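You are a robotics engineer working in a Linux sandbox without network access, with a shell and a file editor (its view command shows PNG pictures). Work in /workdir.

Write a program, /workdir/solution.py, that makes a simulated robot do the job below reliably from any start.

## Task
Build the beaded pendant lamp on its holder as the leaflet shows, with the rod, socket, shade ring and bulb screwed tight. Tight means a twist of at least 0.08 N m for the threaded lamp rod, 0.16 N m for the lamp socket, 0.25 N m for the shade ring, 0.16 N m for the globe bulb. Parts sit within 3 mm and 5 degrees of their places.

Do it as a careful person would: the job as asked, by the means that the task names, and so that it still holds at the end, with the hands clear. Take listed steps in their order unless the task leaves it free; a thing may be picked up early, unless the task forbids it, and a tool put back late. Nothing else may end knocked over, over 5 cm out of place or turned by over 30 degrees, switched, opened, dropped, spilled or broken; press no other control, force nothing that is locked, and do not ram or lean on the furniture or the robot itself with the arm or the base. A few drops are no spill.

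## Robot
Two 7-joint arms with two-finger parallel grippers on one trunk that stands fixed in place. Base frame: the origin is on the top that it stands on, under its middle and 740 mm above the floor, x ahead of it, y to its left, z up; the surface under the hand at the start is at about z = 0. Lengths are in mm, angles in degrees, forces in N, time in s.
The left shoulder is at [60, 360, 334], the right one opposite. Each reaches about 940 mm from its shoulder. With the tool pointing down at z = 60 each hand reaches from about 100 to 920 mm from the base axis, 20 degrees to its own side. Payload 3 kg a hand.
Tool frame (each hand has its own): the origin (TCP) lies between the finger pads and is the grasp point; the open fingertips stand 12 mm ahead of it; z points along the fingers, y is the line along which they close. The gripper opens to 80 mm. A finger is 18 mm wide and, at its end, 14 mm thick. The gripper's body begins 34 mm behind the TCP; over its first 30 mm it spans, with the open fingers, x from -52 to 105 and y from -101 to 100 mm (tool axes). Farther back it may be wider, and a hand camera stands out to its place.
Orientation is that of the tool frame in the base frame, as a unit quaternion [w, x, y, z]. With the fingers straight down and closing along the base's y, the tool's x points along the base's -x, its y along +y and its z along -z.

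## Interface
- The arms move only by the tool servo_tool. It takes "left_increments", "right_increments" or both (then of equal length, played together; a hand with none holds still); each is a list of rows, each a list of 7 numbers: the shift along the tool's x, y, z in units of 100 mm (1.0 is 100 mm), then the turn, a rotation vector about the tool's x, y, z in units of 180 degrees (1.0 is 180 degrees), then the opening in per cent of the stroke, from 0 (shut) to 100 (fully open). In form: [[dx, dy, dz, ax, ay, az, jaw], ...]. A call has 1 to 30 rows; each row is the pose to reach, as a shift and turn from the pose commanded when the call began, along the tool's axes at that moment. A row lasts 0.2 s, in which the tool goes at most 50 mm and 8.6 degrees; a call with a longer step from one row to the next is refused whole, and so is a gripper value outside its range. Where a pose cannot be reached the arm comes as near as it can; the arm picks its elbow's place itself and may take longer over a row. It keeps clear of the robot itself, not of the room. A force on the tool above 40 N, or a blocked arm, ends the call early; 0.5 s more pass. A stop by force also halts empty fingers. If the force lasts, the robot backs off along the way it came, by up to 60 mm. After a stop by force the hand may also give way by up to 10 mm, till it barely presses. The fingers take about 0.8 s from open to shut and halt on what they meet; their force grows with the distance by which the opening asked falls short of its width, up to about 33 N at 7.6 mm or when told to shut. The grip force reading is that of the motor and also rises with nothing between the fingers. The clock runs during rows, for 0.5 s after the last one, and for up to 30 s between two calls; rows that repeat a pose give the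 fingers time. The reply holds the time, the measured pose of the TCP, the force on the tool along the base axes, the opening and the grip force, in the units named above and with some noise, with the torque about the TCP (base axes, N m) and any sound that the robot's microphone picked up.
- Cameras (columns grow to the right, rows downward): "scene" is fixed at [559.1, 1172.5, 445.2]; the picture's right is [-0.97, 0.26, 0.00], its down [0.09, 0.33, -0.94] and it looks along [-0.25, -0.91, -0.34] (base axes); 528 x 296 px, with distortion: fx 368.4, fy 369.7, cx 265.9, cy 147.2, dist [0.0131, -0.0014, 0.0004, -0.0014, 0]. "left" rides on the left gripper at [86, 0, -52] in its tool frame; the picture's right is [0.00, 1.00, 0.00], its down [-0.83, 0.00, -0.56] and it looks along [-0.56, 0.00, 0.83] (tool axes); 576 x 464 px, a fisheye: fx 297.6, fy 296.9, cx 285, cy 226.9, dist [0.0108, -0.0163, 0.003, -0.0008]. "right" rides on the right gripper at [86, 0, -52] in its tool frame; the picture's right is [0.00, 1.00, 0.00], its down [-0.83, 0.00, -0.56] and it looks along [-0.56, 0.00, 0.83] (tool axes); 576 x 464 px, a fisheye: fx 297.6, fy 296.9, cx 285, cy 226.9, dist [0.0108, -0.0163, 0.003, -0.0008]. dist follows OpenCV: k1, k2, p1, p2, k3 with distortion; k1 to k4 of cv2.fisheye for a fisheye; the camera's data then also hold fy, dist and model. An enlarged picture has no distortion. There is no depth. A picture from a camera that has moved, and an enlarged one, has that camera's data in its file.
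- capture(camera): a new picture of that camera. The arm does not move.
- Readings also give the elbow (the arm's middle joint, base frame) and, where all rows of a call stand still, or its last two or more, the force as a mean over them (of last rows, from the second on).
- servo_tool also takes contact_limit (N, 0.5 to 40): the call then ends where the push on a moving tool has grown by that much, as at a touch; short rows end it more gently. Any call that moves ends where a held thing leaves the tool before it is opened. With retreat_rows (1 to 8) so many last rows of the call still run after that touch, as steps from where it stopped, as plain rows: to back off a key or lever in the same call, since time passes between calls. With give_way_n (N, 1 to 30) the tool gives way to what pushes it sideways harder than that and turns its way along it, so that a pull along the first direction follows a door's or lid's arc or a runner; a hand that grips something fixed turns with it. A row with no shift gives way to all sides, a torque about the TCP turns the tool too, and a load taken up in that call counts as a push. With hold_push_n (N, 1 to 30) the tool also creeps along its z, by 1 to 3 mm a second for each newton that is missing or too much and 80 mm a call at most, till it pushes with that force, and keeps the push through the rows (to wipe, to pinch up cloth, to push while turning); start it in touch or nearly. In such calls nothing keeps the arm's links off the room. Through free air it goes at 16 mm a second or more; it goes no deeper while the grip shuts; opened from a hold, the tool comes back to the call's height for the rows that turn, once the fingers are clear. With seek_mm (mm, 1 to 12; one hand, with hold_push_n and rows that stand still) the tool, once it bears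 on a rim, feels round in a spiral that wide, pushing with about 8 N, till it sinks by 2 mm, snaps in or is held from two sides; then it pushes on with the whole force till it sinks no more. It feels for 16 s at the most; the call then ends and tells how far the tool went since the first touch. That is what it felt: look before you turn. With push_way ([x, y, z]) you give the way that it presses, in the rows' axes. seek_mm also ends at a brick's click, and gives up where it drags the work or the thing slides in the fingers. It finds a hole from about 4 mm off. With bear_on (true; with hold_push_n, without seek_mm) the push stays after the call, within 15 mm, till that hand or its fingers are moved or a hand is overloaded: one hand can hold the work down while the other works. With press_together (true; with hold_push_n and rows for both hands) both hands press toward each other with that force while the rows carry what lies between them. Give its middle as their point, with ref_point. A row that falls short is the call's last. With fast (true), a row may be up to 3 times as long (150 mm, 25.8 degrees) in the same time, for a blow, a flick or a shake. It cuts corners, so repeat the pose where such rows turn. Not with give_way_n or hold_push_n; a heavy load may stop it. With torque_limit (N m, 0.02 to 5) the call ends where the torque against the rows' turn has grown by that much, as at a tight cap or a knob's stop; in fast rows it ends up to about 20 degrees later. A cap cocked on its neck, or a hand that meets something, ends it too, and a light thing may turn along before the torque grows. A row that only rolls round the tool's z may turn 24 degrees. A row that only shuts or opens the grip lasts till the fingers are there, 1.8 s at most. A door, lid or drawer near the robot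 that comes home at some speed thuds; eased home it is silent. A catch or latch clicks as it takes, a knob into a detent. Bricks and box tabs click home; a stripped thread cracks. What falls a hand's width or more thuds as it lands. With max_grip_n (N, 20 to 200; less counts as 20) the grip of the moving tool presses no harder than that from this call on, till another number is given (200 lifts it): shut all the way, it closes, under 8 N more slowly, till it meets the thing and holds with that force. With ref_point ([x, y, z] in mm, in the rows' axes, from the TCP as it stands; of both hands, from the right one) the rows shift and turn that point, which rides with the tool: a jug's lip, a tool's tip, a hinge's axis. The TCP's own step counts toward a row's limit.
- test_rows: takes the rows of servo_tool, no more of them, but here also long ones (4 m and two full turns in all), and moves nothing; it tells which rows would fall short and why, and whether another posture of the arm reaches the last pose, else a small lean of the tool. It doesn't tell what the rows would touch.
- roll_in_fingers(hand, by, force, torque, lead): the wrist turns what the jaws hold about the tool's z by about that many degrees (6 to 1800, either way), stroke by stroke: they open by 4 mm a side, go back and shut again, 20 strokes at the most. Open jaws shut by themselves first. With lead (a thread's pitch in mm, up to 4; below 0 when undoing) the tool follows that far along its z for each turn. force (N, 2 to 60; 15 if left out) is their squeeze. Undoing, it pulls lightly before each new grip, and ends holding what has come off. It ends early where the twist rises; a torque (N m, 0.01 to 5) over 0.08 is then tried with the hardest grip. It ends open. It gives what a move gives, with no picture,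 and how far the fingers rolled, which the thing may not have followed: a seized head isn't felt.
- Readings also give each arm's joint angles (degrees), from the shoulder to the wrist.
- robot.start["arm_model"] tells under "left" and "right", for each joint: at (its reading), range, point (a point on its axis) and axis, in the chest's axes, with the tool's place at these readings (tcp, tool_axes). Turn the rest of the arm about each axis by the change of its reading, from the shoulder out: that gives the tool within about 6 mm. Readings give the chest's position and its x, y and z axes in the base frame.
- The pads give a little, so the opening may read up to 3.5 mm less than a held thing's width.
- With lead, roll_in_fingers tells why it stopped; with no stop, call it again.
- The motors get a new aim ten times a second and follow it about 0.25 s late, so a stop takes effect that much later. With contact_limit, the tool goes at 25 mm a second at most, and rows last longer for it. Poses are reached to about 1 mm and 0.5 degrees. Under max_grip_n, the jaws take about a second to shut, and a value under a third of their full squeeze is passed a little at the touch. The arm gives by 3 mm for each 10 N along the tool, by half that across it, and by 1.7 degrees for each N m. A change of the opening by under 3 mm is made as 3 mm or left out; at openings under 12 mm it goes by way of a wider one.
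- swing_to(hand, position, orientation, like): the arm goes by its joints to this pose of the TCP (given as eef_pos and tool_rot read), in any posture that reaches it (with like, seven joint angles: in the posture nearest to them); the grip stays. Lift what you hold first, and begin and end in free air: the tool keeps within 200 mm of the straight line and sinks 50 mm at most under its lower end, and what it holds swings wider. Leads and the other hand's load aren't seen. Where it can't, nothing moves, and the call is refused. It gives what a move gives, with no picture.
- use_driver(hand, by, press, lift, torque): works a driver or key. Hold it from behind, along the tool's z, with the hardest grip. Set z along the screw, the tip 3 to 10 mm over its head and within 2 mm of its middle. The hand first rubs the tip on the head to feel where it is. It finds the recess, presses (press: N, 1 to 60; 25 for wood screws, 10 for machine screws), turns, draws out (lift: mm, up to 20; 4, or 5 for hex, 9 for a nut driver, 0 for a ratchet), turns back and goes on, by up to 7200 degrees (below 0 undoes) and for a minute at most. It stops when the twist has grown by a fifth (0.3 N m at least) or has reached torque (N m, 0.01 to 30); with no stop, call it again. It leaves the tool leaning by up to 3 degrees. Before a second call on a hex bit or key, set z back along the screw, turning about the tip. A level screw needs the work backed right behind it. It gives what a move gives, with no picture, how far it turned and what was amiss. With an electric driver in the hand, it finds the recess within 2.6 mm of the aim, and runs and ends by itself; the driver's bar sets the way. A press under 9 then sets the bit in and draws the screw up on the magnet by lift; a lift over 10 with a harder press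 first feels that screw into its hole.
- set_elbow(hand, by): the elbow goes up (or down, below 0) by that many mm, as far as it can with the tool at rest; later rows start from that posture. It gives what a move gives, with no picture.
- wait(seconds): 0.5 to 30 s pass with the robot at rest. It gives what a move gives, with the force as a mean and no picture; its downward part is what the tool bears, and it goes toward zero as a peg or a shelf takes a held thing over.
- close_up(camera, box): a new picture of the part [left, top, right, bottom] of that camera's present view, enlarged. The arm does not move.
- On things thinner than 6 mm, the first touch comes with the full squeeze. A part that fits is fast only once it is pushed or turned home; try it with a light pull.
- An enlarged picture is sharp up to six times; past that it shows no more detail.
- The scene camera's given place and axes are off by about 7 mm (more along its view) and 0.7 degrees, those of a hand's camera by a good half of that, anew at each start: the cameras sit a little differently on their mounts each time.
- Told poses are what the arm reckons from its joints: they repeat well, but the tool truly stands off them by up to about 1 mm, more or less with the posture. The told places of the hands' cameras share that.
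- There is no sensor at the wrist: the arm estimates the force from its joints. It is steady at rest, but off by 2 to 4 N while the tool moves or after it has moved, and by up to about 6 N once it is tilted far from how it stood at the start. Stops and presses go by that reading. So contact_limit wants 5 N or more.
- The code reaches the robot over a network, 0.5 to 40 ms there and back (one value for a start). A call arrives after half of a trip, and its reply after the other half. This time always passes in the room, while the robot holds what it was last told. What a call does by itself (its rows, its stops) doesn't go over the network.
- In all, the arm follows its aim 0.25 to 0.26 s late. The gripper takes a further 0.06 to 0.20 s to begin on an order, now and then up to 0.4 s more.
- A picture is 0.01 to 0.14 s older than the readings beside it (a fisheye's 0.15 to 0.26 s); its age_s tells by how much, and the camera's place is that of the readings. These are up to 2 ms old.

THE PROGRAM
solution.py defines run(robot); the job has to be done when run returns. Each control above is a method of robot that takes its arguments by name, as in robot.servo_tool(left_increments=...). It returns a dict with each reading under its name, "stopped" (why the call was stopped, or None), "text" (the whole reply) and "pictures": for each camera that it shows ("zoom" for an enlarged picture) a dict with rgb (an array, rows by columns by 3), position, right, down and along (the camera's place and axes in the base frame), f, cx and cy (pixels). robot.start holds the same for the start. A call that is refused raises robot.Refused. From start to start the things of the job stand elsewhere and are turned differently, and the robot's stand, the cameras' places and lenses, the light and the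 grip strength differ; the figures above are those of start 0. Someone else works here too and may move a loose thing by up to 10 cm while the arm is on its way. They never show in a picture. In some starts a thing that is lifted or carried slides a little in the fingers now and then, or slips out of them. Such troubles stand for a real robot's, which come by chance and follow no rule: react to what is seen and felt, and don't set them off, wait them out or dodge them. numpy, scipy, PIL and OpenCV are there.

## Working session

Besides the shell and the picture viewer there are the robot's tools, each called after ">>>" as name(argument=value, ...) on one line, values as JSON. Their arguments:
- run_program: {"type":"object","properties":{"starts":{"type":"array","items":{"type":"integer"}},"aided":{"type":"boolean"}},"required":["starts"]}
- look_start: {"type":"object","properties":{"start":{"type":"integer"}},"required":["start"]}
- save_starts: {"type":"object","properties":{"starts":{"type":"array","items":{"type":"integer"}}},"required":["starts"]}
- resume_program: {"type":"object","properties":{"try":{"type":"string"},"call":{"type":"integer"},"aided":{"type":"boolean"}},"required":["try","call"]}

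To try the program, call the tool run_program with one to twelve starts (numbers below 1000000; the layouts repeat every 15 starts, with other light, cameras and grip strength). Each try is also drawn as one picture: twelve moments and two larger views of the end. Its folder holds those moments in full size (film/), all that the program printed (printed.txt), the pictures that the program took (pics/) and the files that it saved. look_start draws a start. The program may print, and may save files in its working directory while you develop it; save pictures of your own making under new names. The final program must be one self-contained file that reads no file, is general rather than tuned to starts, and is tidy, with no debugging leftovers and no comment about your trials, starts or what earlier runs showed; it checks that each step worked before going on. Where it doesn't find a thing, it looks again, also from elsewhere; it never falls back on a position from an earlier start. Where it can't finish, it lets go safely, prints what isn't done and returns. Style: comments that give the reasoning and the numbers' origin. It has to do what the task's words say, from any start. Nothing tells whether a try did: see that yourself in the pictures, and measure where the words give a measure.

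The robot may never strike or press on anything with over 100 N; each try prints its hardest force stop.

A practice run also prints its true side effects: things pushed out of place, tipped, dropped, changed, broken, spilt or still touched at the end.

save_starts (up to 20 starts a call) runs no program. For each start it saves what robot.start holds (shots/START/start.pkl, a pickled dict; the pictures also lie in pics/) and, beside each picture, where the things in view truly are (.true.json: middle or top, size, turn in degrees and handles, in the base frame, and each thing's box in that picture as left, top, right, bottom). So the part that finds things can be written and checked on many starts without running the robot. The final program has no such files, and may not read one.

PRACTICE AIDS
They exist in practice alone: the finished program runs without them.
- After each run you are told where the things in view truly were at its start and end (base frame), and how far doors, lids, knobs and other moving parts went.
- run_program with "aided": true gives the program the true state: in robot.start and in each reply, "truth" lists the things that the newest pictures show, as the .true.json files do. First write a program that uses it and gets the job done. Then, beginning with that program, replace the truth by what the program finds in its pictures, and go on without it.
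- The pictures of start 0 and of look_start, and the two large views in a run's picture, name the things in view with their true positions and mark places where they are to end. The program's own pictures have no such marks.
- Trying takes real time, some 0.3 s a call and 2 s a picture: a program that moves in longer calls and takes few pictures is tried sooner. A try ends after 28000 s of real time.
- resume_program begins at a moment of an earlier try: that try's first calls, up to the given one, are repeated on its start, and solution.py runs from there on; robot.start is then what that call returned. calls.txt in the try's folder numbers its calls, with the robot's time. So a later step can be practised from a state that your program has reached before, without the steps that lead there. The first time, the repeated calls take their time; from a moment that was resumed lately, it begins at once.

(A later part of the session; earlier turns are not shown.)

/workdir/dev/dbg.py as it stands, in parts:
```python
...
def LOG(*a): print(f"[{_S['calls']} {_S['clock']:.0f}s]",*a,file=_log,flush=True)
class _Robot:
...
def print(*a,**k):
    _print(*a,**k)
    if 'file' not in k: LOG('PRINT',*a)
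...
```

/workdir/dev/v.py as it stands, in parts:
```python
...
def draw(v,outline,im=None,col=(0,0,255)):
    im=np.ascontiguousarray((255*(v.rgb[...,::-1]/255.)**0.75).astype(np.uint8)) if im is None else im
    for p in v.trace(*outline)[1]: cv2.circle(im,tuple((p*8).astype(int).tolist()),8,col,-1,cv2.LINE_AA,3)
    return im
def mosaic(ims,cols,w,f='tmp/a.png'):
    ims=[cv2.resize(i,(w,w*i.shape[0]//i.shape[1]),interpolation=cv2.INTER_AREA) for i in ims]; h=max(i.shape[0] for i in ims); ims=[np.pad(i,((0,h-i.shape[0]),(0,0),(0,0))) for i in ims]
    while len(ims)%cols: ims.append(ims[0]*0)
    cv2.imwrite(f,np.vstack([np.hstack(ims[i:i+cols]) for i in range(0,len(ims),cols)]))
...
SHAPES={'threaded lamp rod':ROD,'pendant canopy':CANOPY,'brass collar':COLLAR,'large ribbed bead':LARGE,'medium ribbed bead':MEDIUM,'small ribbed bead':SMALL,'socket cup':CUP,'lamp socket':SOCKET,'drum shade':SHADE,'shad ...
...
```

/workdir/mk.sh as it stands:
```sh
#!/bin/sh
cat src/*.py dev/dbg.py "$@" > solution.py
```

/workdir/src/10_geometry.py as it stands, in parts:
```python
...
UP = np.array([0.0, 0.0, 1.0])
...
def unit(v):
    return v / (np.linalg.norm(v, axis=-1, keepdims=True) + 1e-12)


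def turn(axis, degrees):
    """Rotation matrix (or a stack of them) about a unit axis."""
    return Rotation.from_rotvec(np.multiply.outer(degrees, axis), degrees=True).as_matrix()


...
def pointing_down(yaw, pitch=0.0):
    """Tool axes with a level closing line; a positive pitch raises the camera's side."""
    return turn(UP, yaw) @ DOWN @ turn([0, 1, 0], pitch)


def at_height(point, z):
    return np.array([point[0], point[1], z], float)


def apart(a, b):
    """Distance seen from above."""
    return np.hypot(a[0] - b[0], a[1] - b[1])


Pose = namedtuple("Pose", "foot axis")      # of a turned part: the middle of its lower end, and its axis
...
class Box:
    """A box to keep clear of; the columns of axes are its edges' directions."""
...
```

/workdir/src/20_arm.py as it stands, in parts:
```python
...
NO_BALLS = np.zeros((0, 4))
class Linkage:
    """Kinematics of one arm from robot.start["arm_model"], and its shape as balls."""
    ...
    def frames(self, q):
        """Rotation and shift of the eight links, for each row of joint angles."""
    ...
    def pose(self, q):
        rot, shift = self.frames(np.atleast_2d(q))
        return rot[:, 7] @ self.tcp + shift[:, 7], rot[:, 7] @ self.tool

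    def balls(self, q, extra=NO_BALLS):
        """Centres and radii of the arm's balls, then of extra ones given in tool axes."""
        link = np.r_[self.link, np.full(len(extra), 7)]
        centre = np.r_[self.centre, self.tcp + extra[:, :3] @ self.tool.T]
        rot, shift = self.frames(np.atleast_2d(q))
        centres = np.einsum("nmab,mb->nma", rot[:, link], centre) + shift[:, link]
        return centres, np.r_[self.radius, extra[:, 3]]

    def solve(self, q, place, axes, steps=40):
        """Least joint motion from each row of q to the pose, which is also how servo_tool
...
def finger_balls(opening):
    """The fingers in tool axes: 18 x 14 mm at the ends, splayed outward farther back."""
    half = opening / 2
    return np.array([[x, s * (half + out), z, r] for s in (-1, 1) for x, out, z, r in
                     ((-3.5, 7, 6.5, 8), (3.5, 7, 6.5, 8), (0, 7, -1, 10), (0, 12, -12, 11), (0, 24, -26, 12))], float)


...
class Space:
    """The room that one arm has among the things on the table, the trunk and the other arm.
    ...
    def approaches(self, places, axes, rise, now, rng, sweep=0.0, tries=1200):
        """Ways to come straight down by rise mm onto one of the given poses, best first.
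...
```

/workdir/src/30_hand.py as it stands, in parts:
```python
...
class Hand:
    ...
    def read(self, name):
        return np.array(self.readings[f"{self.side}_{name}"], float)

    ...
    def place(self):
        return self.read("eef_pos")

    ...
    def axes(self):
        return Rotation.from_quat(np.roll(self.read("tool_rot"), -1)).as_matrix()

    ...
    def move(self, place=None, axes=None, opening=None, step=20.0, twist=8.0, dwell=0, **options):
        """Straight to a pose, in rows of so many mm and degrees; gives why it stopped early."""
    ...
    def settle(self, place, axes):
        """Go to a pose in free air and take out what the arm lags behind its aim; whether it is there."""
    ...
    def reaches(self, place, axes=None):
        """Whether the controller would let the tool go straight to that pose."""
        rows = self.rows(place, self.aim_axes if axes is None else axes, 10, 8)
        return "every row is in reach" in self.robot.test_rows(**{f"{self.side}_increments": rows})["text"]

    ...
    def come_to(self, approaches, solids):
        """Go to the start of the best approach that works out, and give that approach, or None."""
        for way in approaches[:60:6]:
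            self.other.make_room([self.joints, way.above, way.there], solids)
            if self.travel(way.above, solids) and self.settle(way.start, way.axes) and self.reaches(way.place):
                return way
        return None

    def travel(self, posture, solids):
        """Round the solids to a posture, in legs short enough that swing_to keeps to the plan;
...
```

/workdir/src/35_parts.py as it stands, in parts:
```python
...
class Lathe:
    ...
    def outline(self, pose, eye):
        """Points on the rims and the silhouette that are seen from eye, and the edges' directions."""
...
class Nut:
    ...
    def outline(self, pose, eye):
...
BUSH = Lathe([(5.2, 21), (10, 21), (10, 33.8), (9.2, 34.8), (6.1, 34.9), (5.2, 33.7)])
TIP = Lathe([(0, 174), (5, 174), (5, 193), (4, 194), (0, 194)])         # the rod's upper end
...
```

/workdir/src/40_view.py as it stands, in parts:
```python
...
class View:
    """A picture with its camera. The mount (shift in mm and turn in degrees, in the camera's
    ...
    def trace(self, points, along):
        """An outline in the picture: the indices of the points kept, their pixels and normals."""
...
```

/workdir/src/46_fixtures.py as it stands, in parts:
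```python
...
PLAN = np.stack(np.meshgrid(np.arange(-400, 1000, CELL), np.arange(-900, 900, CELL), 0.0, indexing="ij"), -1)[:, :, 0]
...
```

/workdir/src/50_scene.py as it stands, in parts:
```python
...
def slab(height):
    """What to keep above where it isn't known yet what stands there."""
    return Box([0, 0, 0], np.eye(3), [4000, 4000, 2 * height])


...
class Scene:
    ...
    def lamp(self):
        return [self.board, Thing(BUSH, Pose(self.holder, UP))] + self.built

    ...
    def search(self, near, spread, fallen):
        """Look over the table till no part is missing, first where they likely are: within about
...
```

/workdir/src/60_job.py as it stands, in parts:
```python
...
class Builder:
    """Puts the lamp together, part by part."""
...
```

View /workdir/runs/031_start15/film.png

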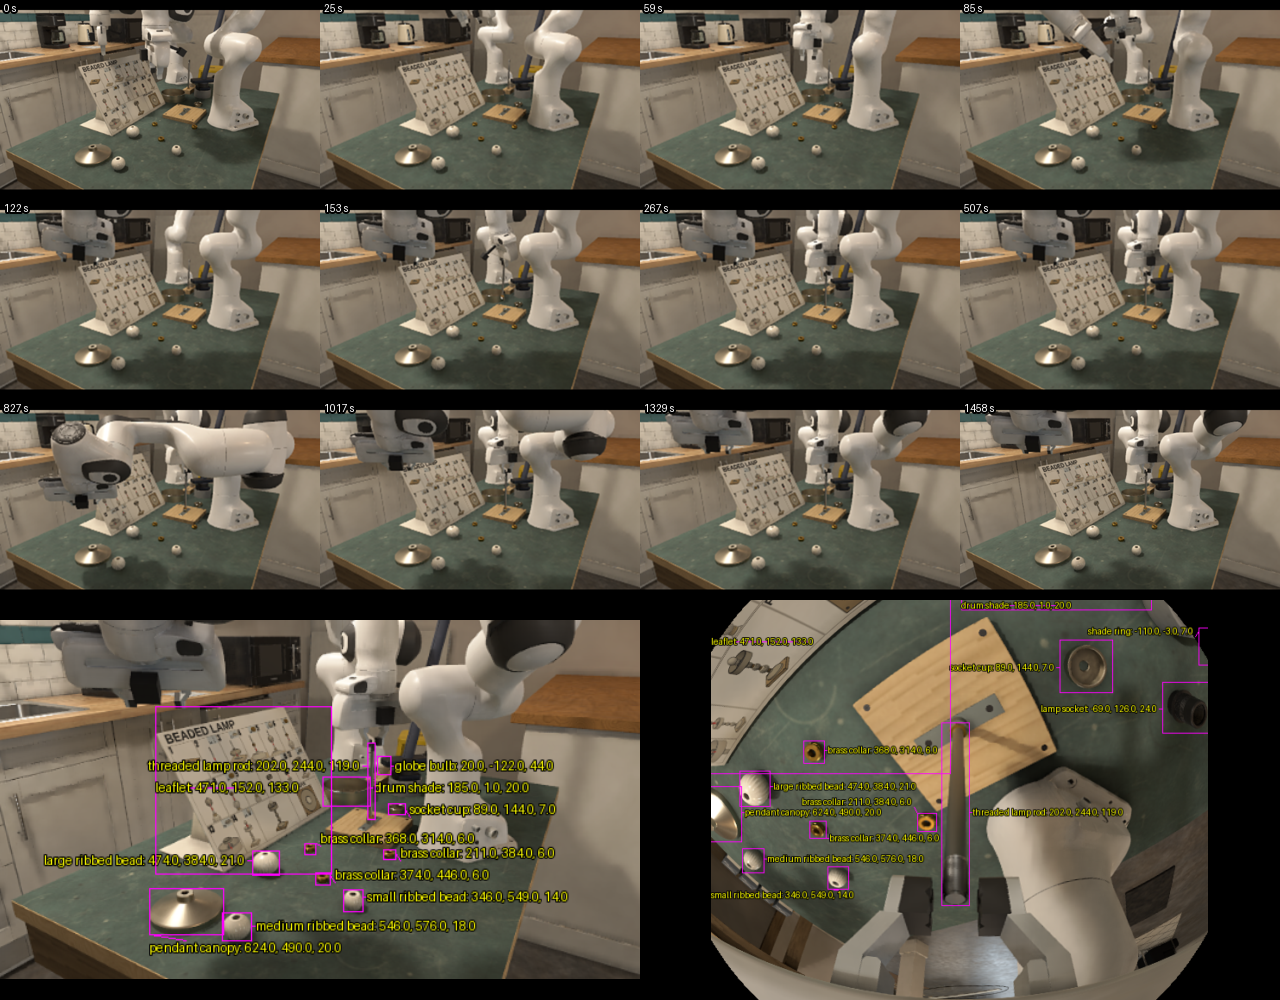

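```bash
cd /workdir; cat > dev/lg.sh <<'E'
#!/bin/sh
# condensed log: lg.sh RUNDIR [from-pattern]
awk -v pat="${2:-PLAN}" '$0~pat{f=1} f' $1/log.txt | awk '{ if ($3=="refused") {n++} else { if(n) printf("(%d refused) ",n); n=0; print } }' | sed 's/array//g; s/  */ /g' | cut -c1-${W:-210}
E
chmod +x dev/lg.sh; dev/lg.sh runs/031_start15 | grep -v "travel failed" | head -50;  dev/lg.sh runs/031_start15 | grep "travel failed" | awk 'NR%6==1' | head -20; echo; dev/lg.sh runs/031_start18 | grep -v "travel failed" | head -30
```

```text
[113 117s] PLAN rod [ 60.6 -80.9 14. ] right (-15, True)
[119 128s] come_to right (32, ([ 61.1, -81. , 195. ]), ([ 92., -27., -0., 166., -3., 56., -188.])) 
[121 129s] sight close_in rod pic 121 0.64 [ 61.4 -82. 14. ] d [ 0.8 -1.1 0. ] tilt 0.3 ('threaded lamp rod', [61.0, -81.0, 111.0], 0)
(1 refused) [190 185s] come_to right (16, ([202.7, 243. , 210.1]), ([ 74., 21., -0., 109., 18., 53., -108.])) NOT FIRST
[193 186s] sight see_lamp bush pic 193 0.59 [202.4 243.7 0.1] d [-0.2 0.7 0.1] tilt 0.0 ('threaded lamp rod', [204.0, 243.0, 156.0], 0)
[196 188s] sight see_hold rod pic 196 0.67 [205.5 244. 59. ] d [ 3.3 0.6 -0.8] tilt 2.3 ('threaded lamp rod', [204.0, 243.0, 156.0], 0)
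[199 189s] sight see_hold nut pic 199 0.87 [205.7 243.5 59.3] d [ 0.2 -0.5 0.5] tilt 2.4 ('threaded lamp rod', [204.0, 243.0, 156.0], 0)
[199 189s] hold [ 49.1 0. 174.3] [-0.293, -0.001, -0.956] w 9.7
[201 191s] let go at [202.4 243.7 29.6]
[205 195s] sight see_seated rod pic 205 0.65 [202. 244. 27.9] d [-0.4 0.3 -0.1] tilt 0.3 ('threaded lamp rod', [202.0, 244.0, 125.0], 0)
[209 201s] come_to right (22, ([202.4, 243.7, 209. ]), ([ 74., 20., 3., 110., -1., 50., -62.])) 
[211 202s] sight close_in rod pic 211 0.68 [202.6 244.1 27.8] d [ 0.2 0.4 -0.2] tilt 0.2 ('threaded lamp rod', [202.0, 244.0, 125.0], 0)
[216 267s] roll_in_fingers right [201.6, 244.0, 208.8] w 17.6 F [0.8, 1.6, 0.6] 280.0 9
[217 327s] roll_in_fingers right [201.5, 243.9, 208.0] w 17.6 F [1.7, 0.5, 0.8] 240.0 8
[218 387s] roll_in_fingers right [201.4, 244.0, 208.1] w 17.6 F [0.3, -0.6, 2.0] 240.0 8
[219 448s] roll_in_fingers right [201.4, 244.1, 207.0] w 17.6 F [0.1, 0.7, 2.1] 240.0 8
[220 507s] roll_in_fingers right [201.2, 244.4, 207.8] w 17.5 F [0.3, 1.1, 2.4] 240.0 8
[221 567s] roll_in_fingers right [201.2, 245.2, 208.2] w 17.5 F [0.5, 0.7, 0.8] 230.0 8
[222 626s] roll_in_fingers right [201.2, 245.1, 207.3] w 17.5 F [-1.9, 1.4, 1.1] 240.0 8
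[223 687s] roll_in_fingers right [201.1, 245.5, 205.6] w 17.4 F [1.0, -0.4, 0.8] 240.0 8
[224 746s] roll_in_fingers right [201.1, 245.5, 203.4] w 17.5 F [-0.4, 1.6, 0.8] the twist at the wrist rose to the torque asked for 183.0 8
[225 746s] test_rows right hand would fall short: row 3, 4, 5, 6 (row 3: the arm would meet the other arm; short by 9.0 mm and 0.0 degrees; another posture of the arm reaches the la
[226 746s] test_rows right hand would fall short: row 3, 4 (row 3: the arm would meet the other arm; short by 5.0 mm and 0.0 degrees; no clear posture reaches the last pose from her
[230 748s] sight see_seated rod pic 230 0.72 [203.2 244.3 20.2] d [ 0.8 0.6 -1.8] tilt 0.4 ('threaded lamp rod', [202.0, 244.0, 119.0], 0)
[230 748s] PLAN canopy [624.4 490.1 -0.2] left (40, True)
[311 824s] come_to left None NOT FIRST
[311 824s] PRINT canopy: the left arm finds no way to it
[314 827s] PLAN canopy [624.4 490.1 -0.2] left (-30, True)
[395 896s] come_to left None NOT FIRST
[395 896s] PRINT canopy: the left arm finds no way to it
[398 898s] PLAN canopy [624.4 490.1 -0.2] left (40, True)
[479 967s] come_to left None NOT FIRST
[479 967s] PRINT canopy: the left arm finds no way to it
[482 970s] PLAN canopy [624.4 490.1 -0.2] left (-30, True)
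[563 1038s] come_to left None NOT FIRST
[563 1038s] PRINT canopy: the left arm finds no way to it
[566 1041s] PLAN canopy [624.4 490.1 -0.2] left (40, True)
[647 1109s] come_to left None NOT FIRST
[647 1109s] PRINT canopy: the left arm finds no way to it
[649 1111s] test_rows left hand would fall short: row 1, 2, 3, 4, 5, 6 (row 1: the arm would meet the other arm; short by 10.0 mm and 0.0 degrees; another posture of the arm reaches 
[650 1111s] test_rows left hand would fall short: row 1, 2, 3, 4 (row 1: the arm would meet the other arm; short by 9.0 mm and 0.0 degrees; another posture of the arm reaches the las
[651 1111s] test_rows left hand would fall short: row 1, 2 (row 1: the arm would meet the other arm; short by 9.0 mm and 0.0 degrees; another posture of the arm reaches the last pose
[651 1111s] PLAN canopy [624.4 490.1 -0.2] left (-30, True)
[732 1179s] come_to left None NOT FIRST
[732 1179s] PRINT canopy: the left arm finds no way to it
[734 1181s] test_rows left hand would fall short: row 1, 2, 3, 4, 5, 6 (row 1: the arm would meet the other arm; short by 10.0 mm and 0.0 degrees; another posture of the arm reaches 
[735 1181s] test_rows left hand would fall short: row 1, 2, 3, 4 (row 1: the arm would meet the other arm; short by 9.0 mm and 0.0 degrees; another posture of the arm reaches the las
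[736 1181s] test_rows left hand would fall short: row 1, 2 (row 1: the arm would meet the other arm; short by 9.0 mm and 0.0 degrees; another posture of the arm reaches the last pose
[736 1181s] PLAN canopy [624.4 490.1 -0.2] left (20, True)
[817 1248s] come_to left None NOT FIRST
(16 refused) [137 147s] travel failed right [ 74.6 14.3 -1.7 111.8 13.3 64.8 -124.6] [ 72.9 19.8 0.3 105.3 16.2 60.1 -115.6]
(16 refused) [185 182s] travel failed right [ 74.6 14.3 -1.7 111.8 13.3 64.8 -124.6] [ 85. 20.3 -13.1 105. 21.3 61.3 -118.8]
(16 refused) [279 801s] travel failed left [ 92.1 -93.9 -93.4 105.6 -56.1 76.2 100.3] [ 103.7 -49.7 -123.7 119.1 -0.4 36.9 79.3]
(16 refused) [331 849s] travel failed left [ 92. -83.2 -92.5 106.5 -45.7 74.7 98. ] [ 110.7 -56. -121.7 103.3 -24.8 65.2 -114.6]
(16 refused) [379 884s] travel failed left [ 92. -83.2 -92.5 106.5 -45.7 74.7 98. ] [ 110. -52.4 -123.8 107.6 -19.5 57.7 -109.5]
(16 refused) [431 932s] travel failed left [ 92.1 -77.1 -89.9 105.2 -38.5 76.4 97.4] [ 103.5 -66.9 -114.8 101.8 -25.9 67.6 73.8]
(16 refused) [479 967s] travel failed left [ 92.1 -77.1 -90. 105.2 -38.6 76.3 97.4] [ 97.6 -71.4 -110.8 106.9 -32. 61.4 85.1]
(16 refused) [531 1015s] travel failed left [ 92. -70.1 -87.6 102.9 -31. 78.5 95.9] [ 109.1 -53.6 -122.6 107.5 -21.2 58.1 -108.4]
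(16 refused) [583 1063s] travel failed left [ 92. -59. -87.9 99.1 -19.4 80.5 92.1] [ 108.7 -58.1 -122.5 102.5 -14.5 64.6 66.6]
(16 refused) [631 1098s] travel failed left [ 92. -59. -87.9 99.1 -19.4 80.5 92.1] [ 105. -57.2 -121.3 108.1 -13. 56. 73.1]
(16 refused) [684 1144s] travel failed left [ 91.9 -59. -88. 99.2 -19.5 80.4 92. ] [ 104. -52. -121.2 115.7 -20.5 44.1 -92.1]
(16 refused) [732 1179s] travel failed left [ 91.9 -59. -88. 99.2 -19.5 80.4 92. ] [ 127. -52.6 -132.2 91.9 -27. 81.5 -149.1]
(16 refused) [785 1225s] travel failed left [ 91.9 -59. -88. 99.2 -19.5 80.4 92. ] [ 107.8 -55.5 -118.2 108.5 -37.2 60.3 73.9]
(16 refused) [838 1271s] travel failed left [ 91.9 -59. -88. 99.2 -19.5 80.4 92. ] [ 107.1 -60.4 -120.3 102.4 -17.6 65.2 68.5]
(16 refused) [886 1306s] travel failed left [ 92. -57.8 -89.6 99.9 -18.3 79. 90.6] [ 100.6 -58.1 -118.9 113.5 -14.9 47.5 81.7]
(16 refused) [939 1352s] travel failed left [ 92. -57.8 -89.6 99.9 -18.3 79. 90.6] [ 106.5 -52.4 -115.8 116.3 -61.1 54.6 42.2]
(16 refused) [987 1387s] travel failed left [ 92. -57.8 -89.6 99.9 -18.3 79. 90.6] [ 106.5 -52.3 -115.8 116.3 -61. 54.6 -7.8]
(16 refused) [1040 1433s] travel failed left [ 92. -57.8 -89.6 100. -18.3 79. 90.6] [ 105.5 -50.1 -122.8 115.9 -17.3 43.4 -94.2]

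[103 106s] PLAN rod [ 60.8 -81.5 13.8] right (-15, True)
[111 122s] come_to right (38, ([ 60.4, -81.7, 194.8]), ([ -25., 60., 112., 161., -53., 82., -152.])) 
[113 123s] sight close_in rod pic 113 0.56 [ 60.5 -82.8 13.7] d [-0.2 -1.3 -0.1] tilt 0.2 ('threaded lamp rod', [61.0, -81.0, 111.0], 0)
[202 199s] come_to right (20, ([201.7, 243.5, 210.9]), ([ 10., 59., 78., 106., -47., 66., -67.])) NOT FIRST
[205 200s] sight see_lamp bush pic 205 0.58 [201.8 243.3 0.1] d [-0.1 -0.1 0.1] tilt 0.0 ('brass collar', [260.0, 323.0, 6.0], 0)
[208 202s] sight see_hold rod pic 208 0.68 [204.5 243.3 58.8] d [ 2.1 -0.6 -0.9] tilt 2.0 ('threaded lamp rod', [204.0, 243.0, 157.0], 0)
[211 203s] sight see_hold nut pic 211 0.87 [204.6 242.9 58.6] d [ 0.1 -0.5 0.4] tilt 2.2 ('threaded lamp rod', [204.0, 243.0, 157.0], 0)
[211 203s] hold [ 48.5 0.5 176. ] [-0.284, -0.003, -0.959] w 9.9
[213 205s] let go at [202. 243.3 29.6]
[217 209s] sight see_seated rod pic 217 0.62 [201.4 243.8 27.5] d [-0.5 0.5 -0.5] tilt 0.0 ('threaded lamp rod', [202.0, 244.0, 125.0], 0)
[282 262s] come_to right None NOT FIRST
[282 262s] PRINT rod: the right arm finds no way to it
[353 321s] come_to right None NOT FIRST
[353 321s] PRINT rod: the right arm finds no way to it
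[413 370s] come_to right None NOT FIRST
[413 370s] PRINT rod: the right arm finds no way to it
[473 421s] come_to right None NOT FIRST
[473 421s] PRINT rod: the right arm finds no way to it
[559 491s] come_to right None NOT FIRST
[559 491s] PRINT rod: the right arm finds no way to it
[644 559s] come_to right None NOT FIRST
[644 559s] PRINT rod: the right arm finds no way to it
[721 621s] come_to right None NOT FIRST
[721 621s] PRINT rod: the right arm finds no way to it
[806 690s] come_to right None NOT FIRST
[806 690s] PRINT rod: the right arm finds no way to it
[891 758s] come_to right None NOT FIRST
[891 758s] PRINT rod: the right arm finds no way to it
[968 820s] come_to right None NOT FIRST
[968 820s] PRINT rod: the right arm finds no way to it
```

```bash
cd /workdir
cat > dev/e31.py <<'E'

def run(robot):
    robot=_Robot(robot); b=Builder(robot); L,R=b.hands; data=[]
    H=np.array([202.,244,0]); solids=[slab(280)]
    for h in b.hands: h.move(at_height(h.place,max(390,h.place[2])))
    def probe(kind,vec):
        rows=[[*(np.array(vec[:3])*k/100).tolist(),*(np.array(vec[3:])*k/180).tolist(),R.opening/.8] for k in range(1,31)]
        t=robot._r.test_rows(right_increments=rows)['text']
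        data.append(dict(ql=L.joints,qr=R.joints,place=R.aim,axes=R.aim_axes,vec=vec,text=t,opening=R.opening,lo=L.opening))
    for rest in ([-39,-40,0,110,0,90,-45],[-20,-40,0,110,0,90,-45],[0,-25,0,130,0,75,-45],[-60,-25,0,130,0,75,-45],[-105,-25,0,130,0,75,-45],[-135,10,0,110,0,75,-45],[39,-50,0,70,0,90,-45]):
        rest=np.array(rest,float)
        w=R.come_to(R.approaches(np.array([[300,-100,380.]]),pointing_down(np.array([0.])),0,solids),solids)
        ok=L.travel(rest,solids); LOG('rest',rest,ok,L.joints,L.place)
        for z in (210,250,300,350):
            for yaw in (-39,):
                ax=pointing_down(np.array([yaw+180.0]))
                p=H+z*UP+60*unit(np.array([142,-116,0.]))
                sp=Space(R.linkage,[slab(150),Box([520,130,130],turn(UP,-46),[200,420,265])],L.balls(),R.opening,NO_BALLS)
                ways=sp.approaches(p[None],ax,0,R.joints,R.rng,60)
                if not ways: LOG('no way',z); continue
                ok=R.travel(ways[0].there,[slab(150),Box([520,130,130],turn(UP,-46),[200,420,265])]) and R.settle(p,ax[0]); LOG(z,ok,R.joints,R.axes[:,0])
                if not ok: continue
                for d in (0,-30,30): probe('shift',[*(R.aim_axes.T@turn(UP,141+d)[:,0]*5),0,0,0])
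                for back in (30,0):
                    p=H+z*UP+back*unit(np.array([142,-116,0.]))
                    if not R.reaches(p): break
                    R.settle(p,ax[0])
                    probe('roll',[0,0,0,0,0,3]); probe('roll',[0,0,0,0,0,-3]); probe('up',[0,0,-5,0,0,0])
                R.settle(H+z*UP+60*unit(np.array([142,-116,0.])),ax[0])
        pickle.dump(data,open('probe.pkl','wb'))
E
python - <<'E'
exec(open('dev/v.py').read())
S=pickle.load(open('shots/0/start.pkl','rb')); a=Linkage(S,'left'); print(a.low,a.high)
for q in ([-39,-40,0,110,0,90,-45],[-20,-40,0,110,0,90,-45],[0,-25,0,130,0,75,-45],[-60,-25,0,130,0,75,-45],[-105,-25,0,130,0,75,-45],[-135,10,0,110,0,75,-45],[39,-50,0,70,0,90,-45]):
    q=np.array(q,float); r,s=a.frames(q[None]); print(q,a.pose(q)[0],r[0,3]@a.point[3]+s[0,3])
print(pointing_down(141.)[:,0])
E
```

```text
[-164.  -99. -164.    6. -164.  -33. -209.] [164.  99. 164. 174. 164. 179. 119.]
[-39. -40.   0. 110.   0.  90. -45.] [[328.84 578.   673.65]] [-48.92 271.99 629.17]
[-20. -40.   0. 110.   0.  90. -45.] [[385.13 478.54 673.65]] [-71.68 312.18 629.17]
[  0. -25.   0. 130.   0.  75. -45.] [[481.35 360.13 428.66]] [  1.02 360.04 655.33]
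[-60. -25.   0. 130.   0.  75. -45.] [[270.55 725.19 428.66]] [ 30.46 309.17 655.33]
[-105.  -25.    0.  130.    0.   75.  -45.] [[-49.33 767.28 428.66]] [ 75.07 303.34 655.33]
[-135.   10.    0.  110.    0.   75.  -45.] [[-323.09  742.95  287.66]] [-36.44 456.42 630.93]
[ 39. -50.   0.  70.   0.  90. -45.] [[ 129.25  303.89 1001.4 ]] [-87.17 479.04 600.38]
[ 0.78 -0.63  0.  ]
```

```bash
cd /workdir; python - <<'E'
import re
s=open('dev/e31.py').read()
s=re.sub(r"for rest in \(.*\):\n", "for rest in ([39,0,-90,100,0,90,-45],[39,-20,-90,100,0,90,-45],[15,0,-70,100,0,90,-45],[-51,0,0,100,0,90,-45],[63,0,-115,100,0,90,-45],[-141,15,90,100,0,90,-45]):\n", s)
open('dev/e31.py','w').write(s)
exec(open('dev/v.py').read())
S=pickle.load(open('shots/0/start.pkl','rb')); a=Linkage(S,'left')
for q in ([39,0,-90,100,0,90,-45],[39,-20,-90,100,0,90,-45],[15,0,-70,100,0,90,-45],[-51,0,0,100,0,90,-45],[63,0,-115,100,0,90,-45],[-141,15,90,100,0,90,-45]):
    q=np.array(q,float); r,s=a.frames(q[None]); print(q,a.pose(q)[0],r[0,3]@a.point[3]+s[0,3])
E
./mk.sh dev/e31.py
```

```text
[ 39.   0. -90. 100.   0.  90. -45.] [[390.75 768.71 445.46]] [111.85 424.21 650.06]
[ 39. -20. -90. 100.   0.  90. -45.] [[361.13 792.7  438.75]] [ 27.84 492.24 631.03]
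[ 15.   0. -70. 100.   0.  90. -45.] [[361.43 790.81 445.48]] [107.24 427.69 650.06]
[-51.   0.   0. 100.   0.  90. -45.] [[390.68 768.74 445.51]] [111.78 424.2  650.07]
[  63.    0. -115.  100.    0.   90.  -45.] [[383.58 774.4  445.43]] [110.74 425.09 650.05]
[-141.   15.   90.  100.    0.   90.  -45.] [[368.23 786.81 441.65]] [ 48.21 475.61 639.31]
```

>>> run_program(starts=[15], aided=true)

```text
start 15: the program ran to its end; ended at 243 s after 497 calls; force stops 0; side effects: none; picture: runs/032_start15/film.png
truly, at the start (base frame, mm): pendant canopy middle [624.0, 490.0, 20.0], turned -132.0 degrees; brass collar middle [211.0, 384.0, 6.0], turned -171.0 degrees; large ribbed bead middle [474.0, 384.0, 21.0], turned -141.0 degrees; brass collar middle [374.0, 446.0, 6.0], turned -138.0 degrees; medium ribbed bead middle [546.0, 576.0, 18.0], turned -115.0 degrees; brass collar middle [368.0, 314.0, 6.0], turned -148.0 degrees; small ribbed bead middle [346.0, 549.0, 14.0], turned -106.0 degrees; socket cup middle [89.0, 144.0, 7.0], turned -164.0 degrees; drum shade middle [185.0, 1.0, 20.0], turned -142.0 degrees; threaded lamp rod middle [61.0, -81.0, 111.0], turned -135.0 degrees; globe bulb middle [20.0, -122.0, 44.0], turned -135.0 degrees; leaflet middle [471.0, 152.0, 133.0], turned -136.0 degrees
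truly, at the end (base frame, mm): pendant canopy middle [624.0, 490.0, 20.0], turned -132.0 degrees; brass collar middle [211.0, 384.0, 6.0], turned -171.0 degrees; large ribbed bead middle [474.0, 384.0, 21.0], turned -141.0 degrees; brass collar middle [374.0, 446.0, 6.0], turned -138.0 degrees; medium ribbed bead middle [546.0, 576.0, 18.0], turned -115.0 degrees; brass collar middle [368.0, 314.0, 6.0], turned -148.0 degrees; small ribbed bead middle [346.0, 549.0, 14.0], turned -106.0 degrees; socket cup middle [89.0, 144.0, 7.0], turned -164.0 degrees; drum shade middle [185.0, 1.0, 20.0], turned -142.0 degrees; threaded lamp rod middle [61.0, -81.0, 111.0], turned -135.0 degrees; lamp socket middle [-69.0, 126.0, 24.0], turned -167.0 degrees; shade ring middle [-110.0, -3.0, 7.0], turned -135.0 degrees; globe bulb middle [20.0, -122.0, 44.0], turned -135.0 degrees; leaflet middle [471.0, 152.0, 133.0], turned -136.0 degrees
```

```bash
cd /workdir; cat > dev/t9.py <<'E'
exec(open('/workdir/dev/v.py').read())
import re
S=pickle.load(open('shots/0/start.pkl','rb')); L,R=Linkage(S,'left'),Linkage(S,'right')
D=pickle.load(open('runs/032_start15/probe.pkl','rb'))
out=[]
for d in D:
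    m=re.search(r'fall short: row (\d+)',d['text']); why=re.search(r'\(row \d+: ([^;]*); short by ([\d.]+) mm and ([\d.]+)',d['text'])
    v=np.array(d['vec'],float); n=int(m.group(1)) if m else 31
    q=d['qr'][None]
    frac=n-0.5
    for k in list(range(1,n))+[frac]:
        q,ok=R.solve(q,d['place']+d['axes']@v[:3]*k,d['axes']@Rotation.from_rotvec(v[3:]*k,degrees=True).as_matrix())
    c,r=R.balls(q,finger_balls(d['opening'])); cl,rl=L.balls(d['ql'])
    g=np.linalg.norm(c[0][:,None]-cl[0][None],axis=2)-r[:,None]-rl[None]
    i,j=np.unravel_index(g.argmin(),g.shape)
    lk=np.r_[R.link,[8]*10]
    out.append((d['ql'][:2].round(),round(d['place'][2]),round(apart(d['place'],[202,244])),v[np.abs(v).argmax()].round(),'roll' if v[5] else 'up' if abs(v[2])>4 else 'shift',n,why and why.group(1)[-14:],round(g.min()),(lk[i],i),(L.link[j],j)))
    d['q']=q[0]; d['why']=why and why.group(1)
pickle.dump(D,open('tmp/probe.pkl','wb'))
last=None; line=''
for o in out:
    key=(tuple(o[0]),o[1])
    if key!=last: print(line); line=f'{o[0]} z{o[1]}: '; last=key
    line+=f" |{o[4][0]}{o[2]} {o[5]*(3 if o[4]=='roll' else 5)}"+(f" g{o[7]} {o[8][1]}-{o[9][1]}"+('' if 'other' in o[6] else o[6]) if o[6] else '')
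print(line)
E
python dev/t9.py; grep -c refused runs/032_start15/log.txt; grep "rest\|False\|no way" runs/032_start15/log.txt | cut -c1-200 | head -20
```

```text
[34.  0.] z210:  |s60 130 g7 32-14 |s60 150 g-13 28-13 |s60 140 g15 35-11 |r30 93 |r30 93 |u30 155 |r0 93 |r0 93 |u0 155
[34.  0.] z250:  |s60 125 g2 43-10 |s60 140 g-3 28-14 |s60 135 g7 43-11
[34.  0.] z249:  |r30 93 |r30 93 |u30 155
[34.  0.] z250:  |r0 93 |r0 93 |u0 155
[34.  0.] z300:  |s60 120 g6 42-10 |s60 145 g1 28-12 |s60 130 g11 42-11 |r30 93 |r30 93 |u30 155 |r0 93 |r0 93 |u0 155
[34.  0.] z350:  |s60 125 g-4 32-16 |s60 110 g7 32-17 |s60 145 g-2 40-13 |r30 93 |r30 93 |u30 155 |r0 93 |r0 93 |u0 155
[ 39. -20.] z209:  |s60 130 g7 40-9 |s60 135 g13 43-8 |s60 155
[ 39. -20.] z210:  |r30 93 |r30 93 |u30 155
[ 39. -20.] z209:  |r1 93 |r1 93 |u1 155
[ 39. -20.] z250:  |s60 125 g4 43-10 |s60 140 g10 41-5 |s60 150 g2 43-11 |r30 93 |r30 93 |u30 155 |r0 93 |r0 93 |u0 155
[ 39. -20.] z300:  |s60 125 g4 42-10 |s60 145 g6 40-5 |s60 145 g5 42-11 |r30 93 |r30 93 |u30 155 |r0 93 |r0 93 |u0 155
[ 39. -20.] z350:  |s60 145 g10 42-10 |s60 155 |s60 155 |r29 93 |r29 93 |u29 155 |r1 93 |r1 93 |u1 155
[15. -0.] z210:  |s60 115 g12 28-13 |s60 155 |s60 110 g17 35-11
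[15. -0.] z211:  |r30 93 |r30 93 |u30 155 |r0 54 g18 48-11 |r0 93 |u0 155
[15. -0.] z250:  |s60 105 g11 43-10 |s60 155 |s60 105 g9 43-11 |r30 93 |r30 93 |u30 155 |r0 45 g16 48-11 |r0 84 g14 44-10 |u0 155
[15. -0.] z300:  |s60 105 g11 42-10 |s60 150 g2 28-12 |s60 100 g14 42-11 |r30 93 |r30 93 |u30 155 |r0 42 g23 54-11 |r0 84 g17 49-10 |u0 155
[15. -0.] z350:  |s60 120 g0 42-13 |s60 115 g11 32-17 |s60 110 g11 40-13 |r30 93 |r30 93 |u30 155 |r1 54 g15 54-13 |r1 93 |u1 155
[16. -0.] z210:  |s60 115 g12 28-13 |s60 155 |s60 115 g15 35-11 |r30 93 |r30 93 |u30 155 |r0 63 g17 48-11 |r0 93 |u0 155
[16. -0.] z250:  |s60 110 g7 43-10 |s60 155 |s60 110 g7 43-11 |r30 93 |r30 93 |u30 155 |r0 51 g14 48-11 |r0 90 g12 44-10 |u0 155
[16. -0.] z300:  |s60 110 g7 42-10 |s60 155 |s60 105 g11 42-11 |r30 93 |r30 93 |u30 155 |r0 45 g22 54-11 |r0 87 g16 49-10 |u0 155
[16. -0.] z350:  |s60 125 g-2 42-13 |s60 110 g11 32-17 |s60 115 g8 40-13 |r30 93 |r30 93 |u30 155 |r0 93 |r0 93 |u0 155
[16. -0.] z210:  |s60 115 g10 28-13 |s60 155 |s60 115 g14 35-11 |r30 93 |r30 93 |u30 155 |r0 60 g16 48-11 |r0 93 |u0 155
[16. -0.] z250:  |s60 110 g7 43-10 |s60 155 |s60 105 g10 43-11 |r31 93 |r31 93 |u31 155 |r0 51 g13 48-11 |r0 90 g12 44-10 |u0 155
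[16. -0.] z300:  |s61 105 g12 42-10 |s61 155 |s61 105 g11 42-11 |r30 93 |r30 93 |u30 155 |r0 45 g21 54-11 |r0 87 g16 49-10 |u0 155
[16. -0.] z350:  |s60 125 g-3 42-13 |s60 110 g11 32-17 |s60 115 g7 40-13 |r30 93 |r30 93 |u30 155 |r1 93 |r1 93 |u1 155
[-141.   15.] z210:  |s60 130 g8 42-9 |s60 155 |s60 145 g4 41-8 |r30 93 |r30 93 |u30 155 |r0 93 |r0 93 |u0 155
[-141.   15.] z250:  |s60 125 g4 43-6 |s60 145 g6 41-11 |s60 140 g10 43-5 |r30 93 |r30 93 |u30 155 |r0 93 |r0 93 |u0 155
[-141.   15.] z300:  |s60 125 g4 42-6 |s60 145 g6 40-11 |s60 145 g5 42-5 |r30 93 |r30 93 |u30 155 |r0 93 |r0 93 |u0 155
[-141.   15.] z350:  |s60 145 g10 42-6 |s60 155 |s60 155 |r30 93 |r30 93 |u30 155 |r1 93 |r1 93 |u1 155
0
[8 12s] rest [ 39.   0. -90. 100.   0.  90. -45.] True [ 33.7   0.5 -85.   99.9   0.7  90.  -45.6] [391.6 768.3 445.8]
[54 50s] rest [ 39. -20. -90. 100.   0.  90. -45.] True [ 38.8 -20.3 -89.6 100.2  -0.4  89.8 -44.9] [360.9 792.7 438.1]
[104 91s] rest [ 15.   0. -70. 100.   0.  90. -45.] True [ 14.7   0.  -69.6 100.1  -0.2  89.8 -44.7] [362.  790.6 444.9]
[151 132s] rest [-51.   0.   0. 100.   0.  90. -45.] True [ 16.3  -0.4 -67.1 100.1  -0.5  89.9 -44.4] [390.4 768.4 445.9]
[184 161s] rest [  63.    0. -115.  100.    0.   90.  -45.] True [ 15.7  -0.3 -67.4 100.2  -0.5  89.8 -44.9] [383.7 773.8 444.9]
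[240 209s] rest [-141.   15.   90.  100.    0.   90.  -45.] True [-141.2   14.8   90.   100.     0.2   89.9  -45. ] [368.1 787.3 442.1]
```

```bash
cd /workdir
grep -n "blob\|look_from" runs/031_start15/log.txt | sed 's/array//g; s/  */ /g' | cut -c1-150
```

```text
2:[6 16s] look_from [455. 280. 0.] ('left', ([390.4, 265.2, 420.9]))
4:[11 20s] look_from [ 455. -280. 0.] ('right', ([ 390.4, -265.5, 421.1]))
6:[16 24s] look_from [ 275. -110. 0.] ('right', ([210.3, -95.6, 421.3]))
8:[22 30s] look_from [275. 130. 0.] ('left', ([210.1, 115.4, 421. ]))
19:[64 78s] look_from [320. 410. 0.] ('left', ([418.3, 409.8, 316.4]))
20:[67 78s] blob [475. 385.] 25 pic 67 ('medium bead', ([477.6, 383.8, 0.2]), 0) 0.85
21:[68 78s] blob [210. 385.] 18 pic 68 ('collar', ([212.9, 384.5, -0.2]), 0) 0.82
22:[69 78s] blob [345. 550.] 18 pic 69 ('small bead', ([347.7, 548.6, -0.2]), 0) 0.79
23:[70 78s] blob [375. 445.] 15 pic 70 ('collar', ([375.6, 445.9, -0. ]), 0) 0.95
24:[71 78s] blob [550. 570.] 15 pic 71 ('medium bead', ([548.1, 576.1, -0.2]), 0) 0.71
25:[72 78s] blob [575. 480.] 15 pic 72 None 0.28
26:[73 78s] blob [370. 310.] 14 pic 73 ('collar', ([370.3, 313.8, -0.2]), 0) 0.9
27:[74 78s] blob [575. 505.] 14 pic 74 None 0.32
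28:[75 78s] blob [ 95. 155.] 11 pic 75 ('socket cup', ([ 91.4, 145.1, 0. ]), 0) 0.68
29:[76 78s] blob [585. 455.] 11 pic 76 None 0.37
30:[77 78s] blob [210. 60.] 10 pic 77 None 0.22
32:[82 87s] look_from [170. -40. 0.] ('right', ([218.4, -51.8, 327.4]))
33:[85 88s] blob [185. 10.] 75 pic 85 ('shade', ([185.4, 0.4, 0.2]), 0) 0.85
34:[86 88s] blob [-125. -85.] 51 pic 86 None 0.07
35:[87 88s] blob [ 20. -110.] 40 pic 87 ('bulb', ([ 20.2, -121.7, 6.4]), 0) 0.65
36:[88 88s] blob [-150. -170.] 25 pic 88 None 0.07
37:[89 88s] blob [ 70. -75.] 25 pic 89 None 0.26
38:[90 88s] blob [-75. 130.] 21 pic 90 ('socket', ([-69., 127., 0.]), 0) 0.77
41:[97 102s] look_from [-105. 215. 0.] ('left', ([-197.7, 194. , 317.8]))
42:[100 103s] blob [-90. 5.] 14 pic 100 ('shade ring', ([-111.5, -4.9, 0.1]), 0) 0.57
43:[101 103s] blob [110. 25.] 10 pic 101 None 0.14
44:[102 103s] blob [115. 45.] 10 pic 102 None 0.16
46:[109 116s] look_from [690. 400. 0.] ('left', ([633.3, 442. , 323.5]))
47:[112 117s] blob [625. 490.] 61 pic 112 ('canopy', ([624.4, 490.1, -0.2]), 0) 0.87
48:[113 117s] blob [470. 385.] 27 pic 113 ('large bead', ([475.2, 384.5, -0.1]), 0) 0.77
```

```bash
cd /workdir; cat >> dev/v.py <<'E'
import json
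def pic(run,n,mount=None):
    f=glob.glob(f'/workdir/runs/{run}/pics/{n:03d}_*.png')[0]; j=json.load(open(f[:-4]+'.json')); j['rgb']=cv2.imread(f)[...,::-1].copy()
    if mount is None: mount=next((s['mount'] for s in sights(run) if s['call']==n),np.zeros(6))
    return View(j,mount)
def sights(run): return pickle.load(open(f'/workdir/runs/{run}/sights.pkl','rb'))
NAMES={p.name:p for p in SHAPES.values()}; NAMES.update(bush=BUSH,tip=TIP)
def bright(v): return np.ascontiguousarray((255*(v.rgb[...,::-1]/255.)**0.75).astype(np.uint8))
E
python - <<'E'
exec(open('dev/v.py').read())
run='031_start15'; ims=[]
ss=[s for s in sights(run) if s['call']==67]
for s in ss: print(s['name'],round(s['score'],2),s['pose'][0])
v=pic(run,67)
for n in ('medium bead','large bead'):
    s=max([s for s in ss if s['name']==n],key=lambda s:s['score']); ims.append(draw(v,NAMES[n].outline(Pose(*s['pose']),v.place)))
ims.append(bright(pic(run,99))); ims.append(bright(pic(run,100)))
mosaic(ims,2,560)
E
```

```text
collar 0.53 [483.17 382.48  -0.03]
socket cup 0.33 [483.65 382.29  -0.02]
small bead 0.62 [479.23 383.41   0.24]
canopy 0.31 [476.56 384.1    0.03]
large bead 0.85 [476.05 384.22  -0.25]
socket 0.29 [478.68 384.02   0.  ]
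shade ring 0.38 [478.3  383.7    0.03]
bulb 0.37 [469.61 385.37   5.95]
medium bead 0.75 [477.59 383.83   0.19]Traceback (most recent call last):
  File "<stdin>", line 5, in <module>
  File "<string>", line 25, in pic
IndexError: list index out of range
```

View /workdir/tmp/a.png

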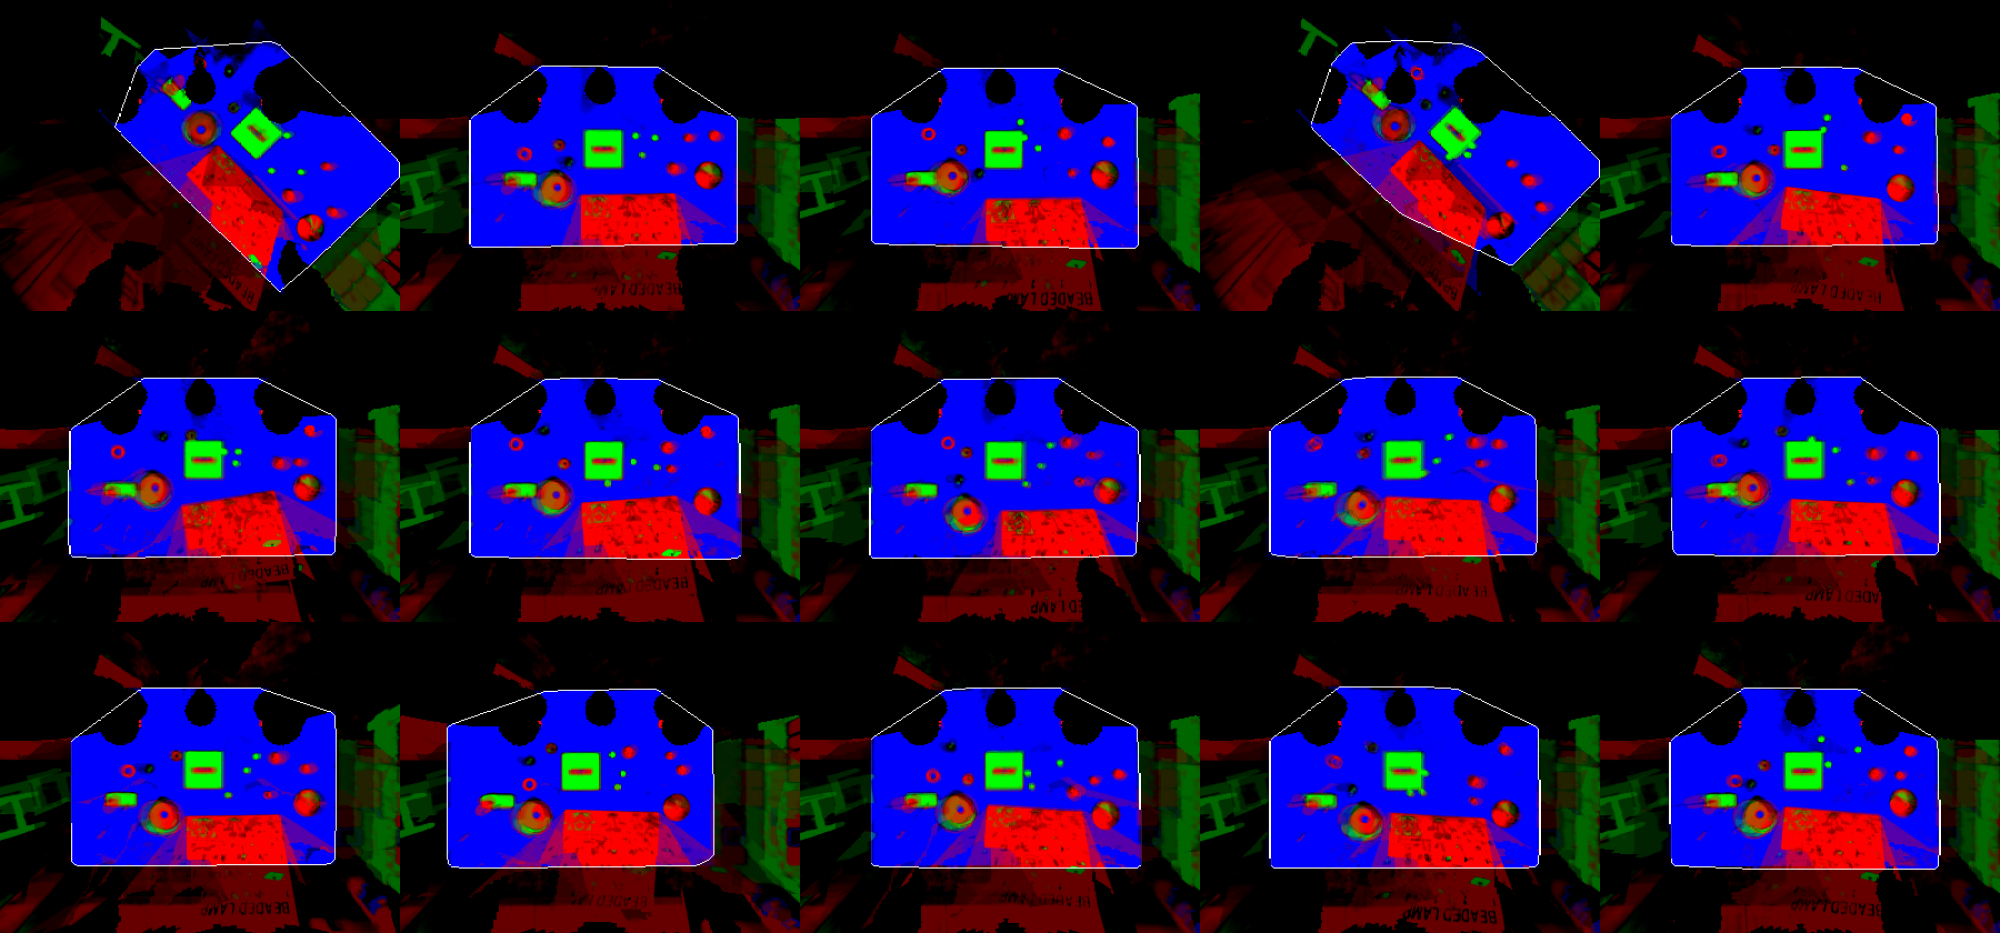

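```bash
cd /workdir; ls runs/031_start15/pics | grep png | head -70 | tr '\n' ' '; ls runs/031_start15/pics | wc -l; sed -n '60,70p' runs/031_start15/calls.txt | cut -c1-150
```

```text
000_left.png 000_right.png 000_scene.png 010_left.png 016_right.png 022_right.png 029_left.png 036_left.png 037_zoom.png 041_left.png 042_zoom.png 047_left.png 048_zoom.png 057_right.png 058_zoom.png 063_right.png 064_zoom.png 069_right.png 070_zoom.png 079_left.png 080_zoom.png 081_zoom.png 082_zoom.png 083_zoom.png 084_zoom.png 085_zoom.png 086_zoom.png 087_zoom.png 088_zoom.png 089_zoom.png 090_zoom.png 098_right.png 099_zoom.png 100_zoom.png 101_zoom.png 102_zoom.png 103_zoom.png 104_zoom.png 105_zoom.png 116_left.png 117_zoom.png 118_zoom.png 119_zoom.png 130_left.png 131_zoom.png 132_zoom.png 142_right.png 332_right.png 333_zoom.png 336_right.png 338_right.png 339_zoom.png 346_right.png 353_right.png 381_right.png 110
60 72.9 s swing_to
61 74.7 s swing_to
62 76.8 s swing_to
63 77.5 s servo_tool
64 77.5 s test_rows
65 78.5 s wait
66 78.5 s capture
67 78.6 s close_up
68 79.1 s close_up
69 79.5 s close_up
70 80.0 s close_up
```

```bash
cd /workdir; python - <<'E'
s=open('dev/v.py').read()
s=s.replace("f=glob.glob(f'/workdir/runs/{run}/pics/{n:03d}_*.png')[0];","calls=[int(l.split()[0]) for l in open(f'/workdir/runs/{run}/calls.txt') if l.split()[-1] in('capture','close_up')]; f=sorted(glob.glob(f'/workdir/runs/{run}/pics/*.png'),key=lambda f:int(f.split('/')[-1].split('_')[0]))[3:][calls.index(n)];")
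open('dev/v.py','w').write(s)
E
python - <<'E'
exec(open('dev/v.py').read())
run='031_start15'; ims=[]
ss=[s for s in sights(run) if s['call']==67]
v=pic(run,67)
for n in ('medium bead','large bead'):
    s=max([s for s in ss if s['name']==n],key=lambda s:s['score']); ims.append(draw(v,NAMES[n].outline(Pose(*s['pose']),v.place))); print(n,len(v.trace(*NAMES[n].outline(Pose(*s['pose']),v.place))[0]))
ims.append(bright(pic(run,99))); ims.append(bright(pic(run,100)))
mosaic(ims,2,500)
E
```

```text
medium bead 227
large bead 153
```

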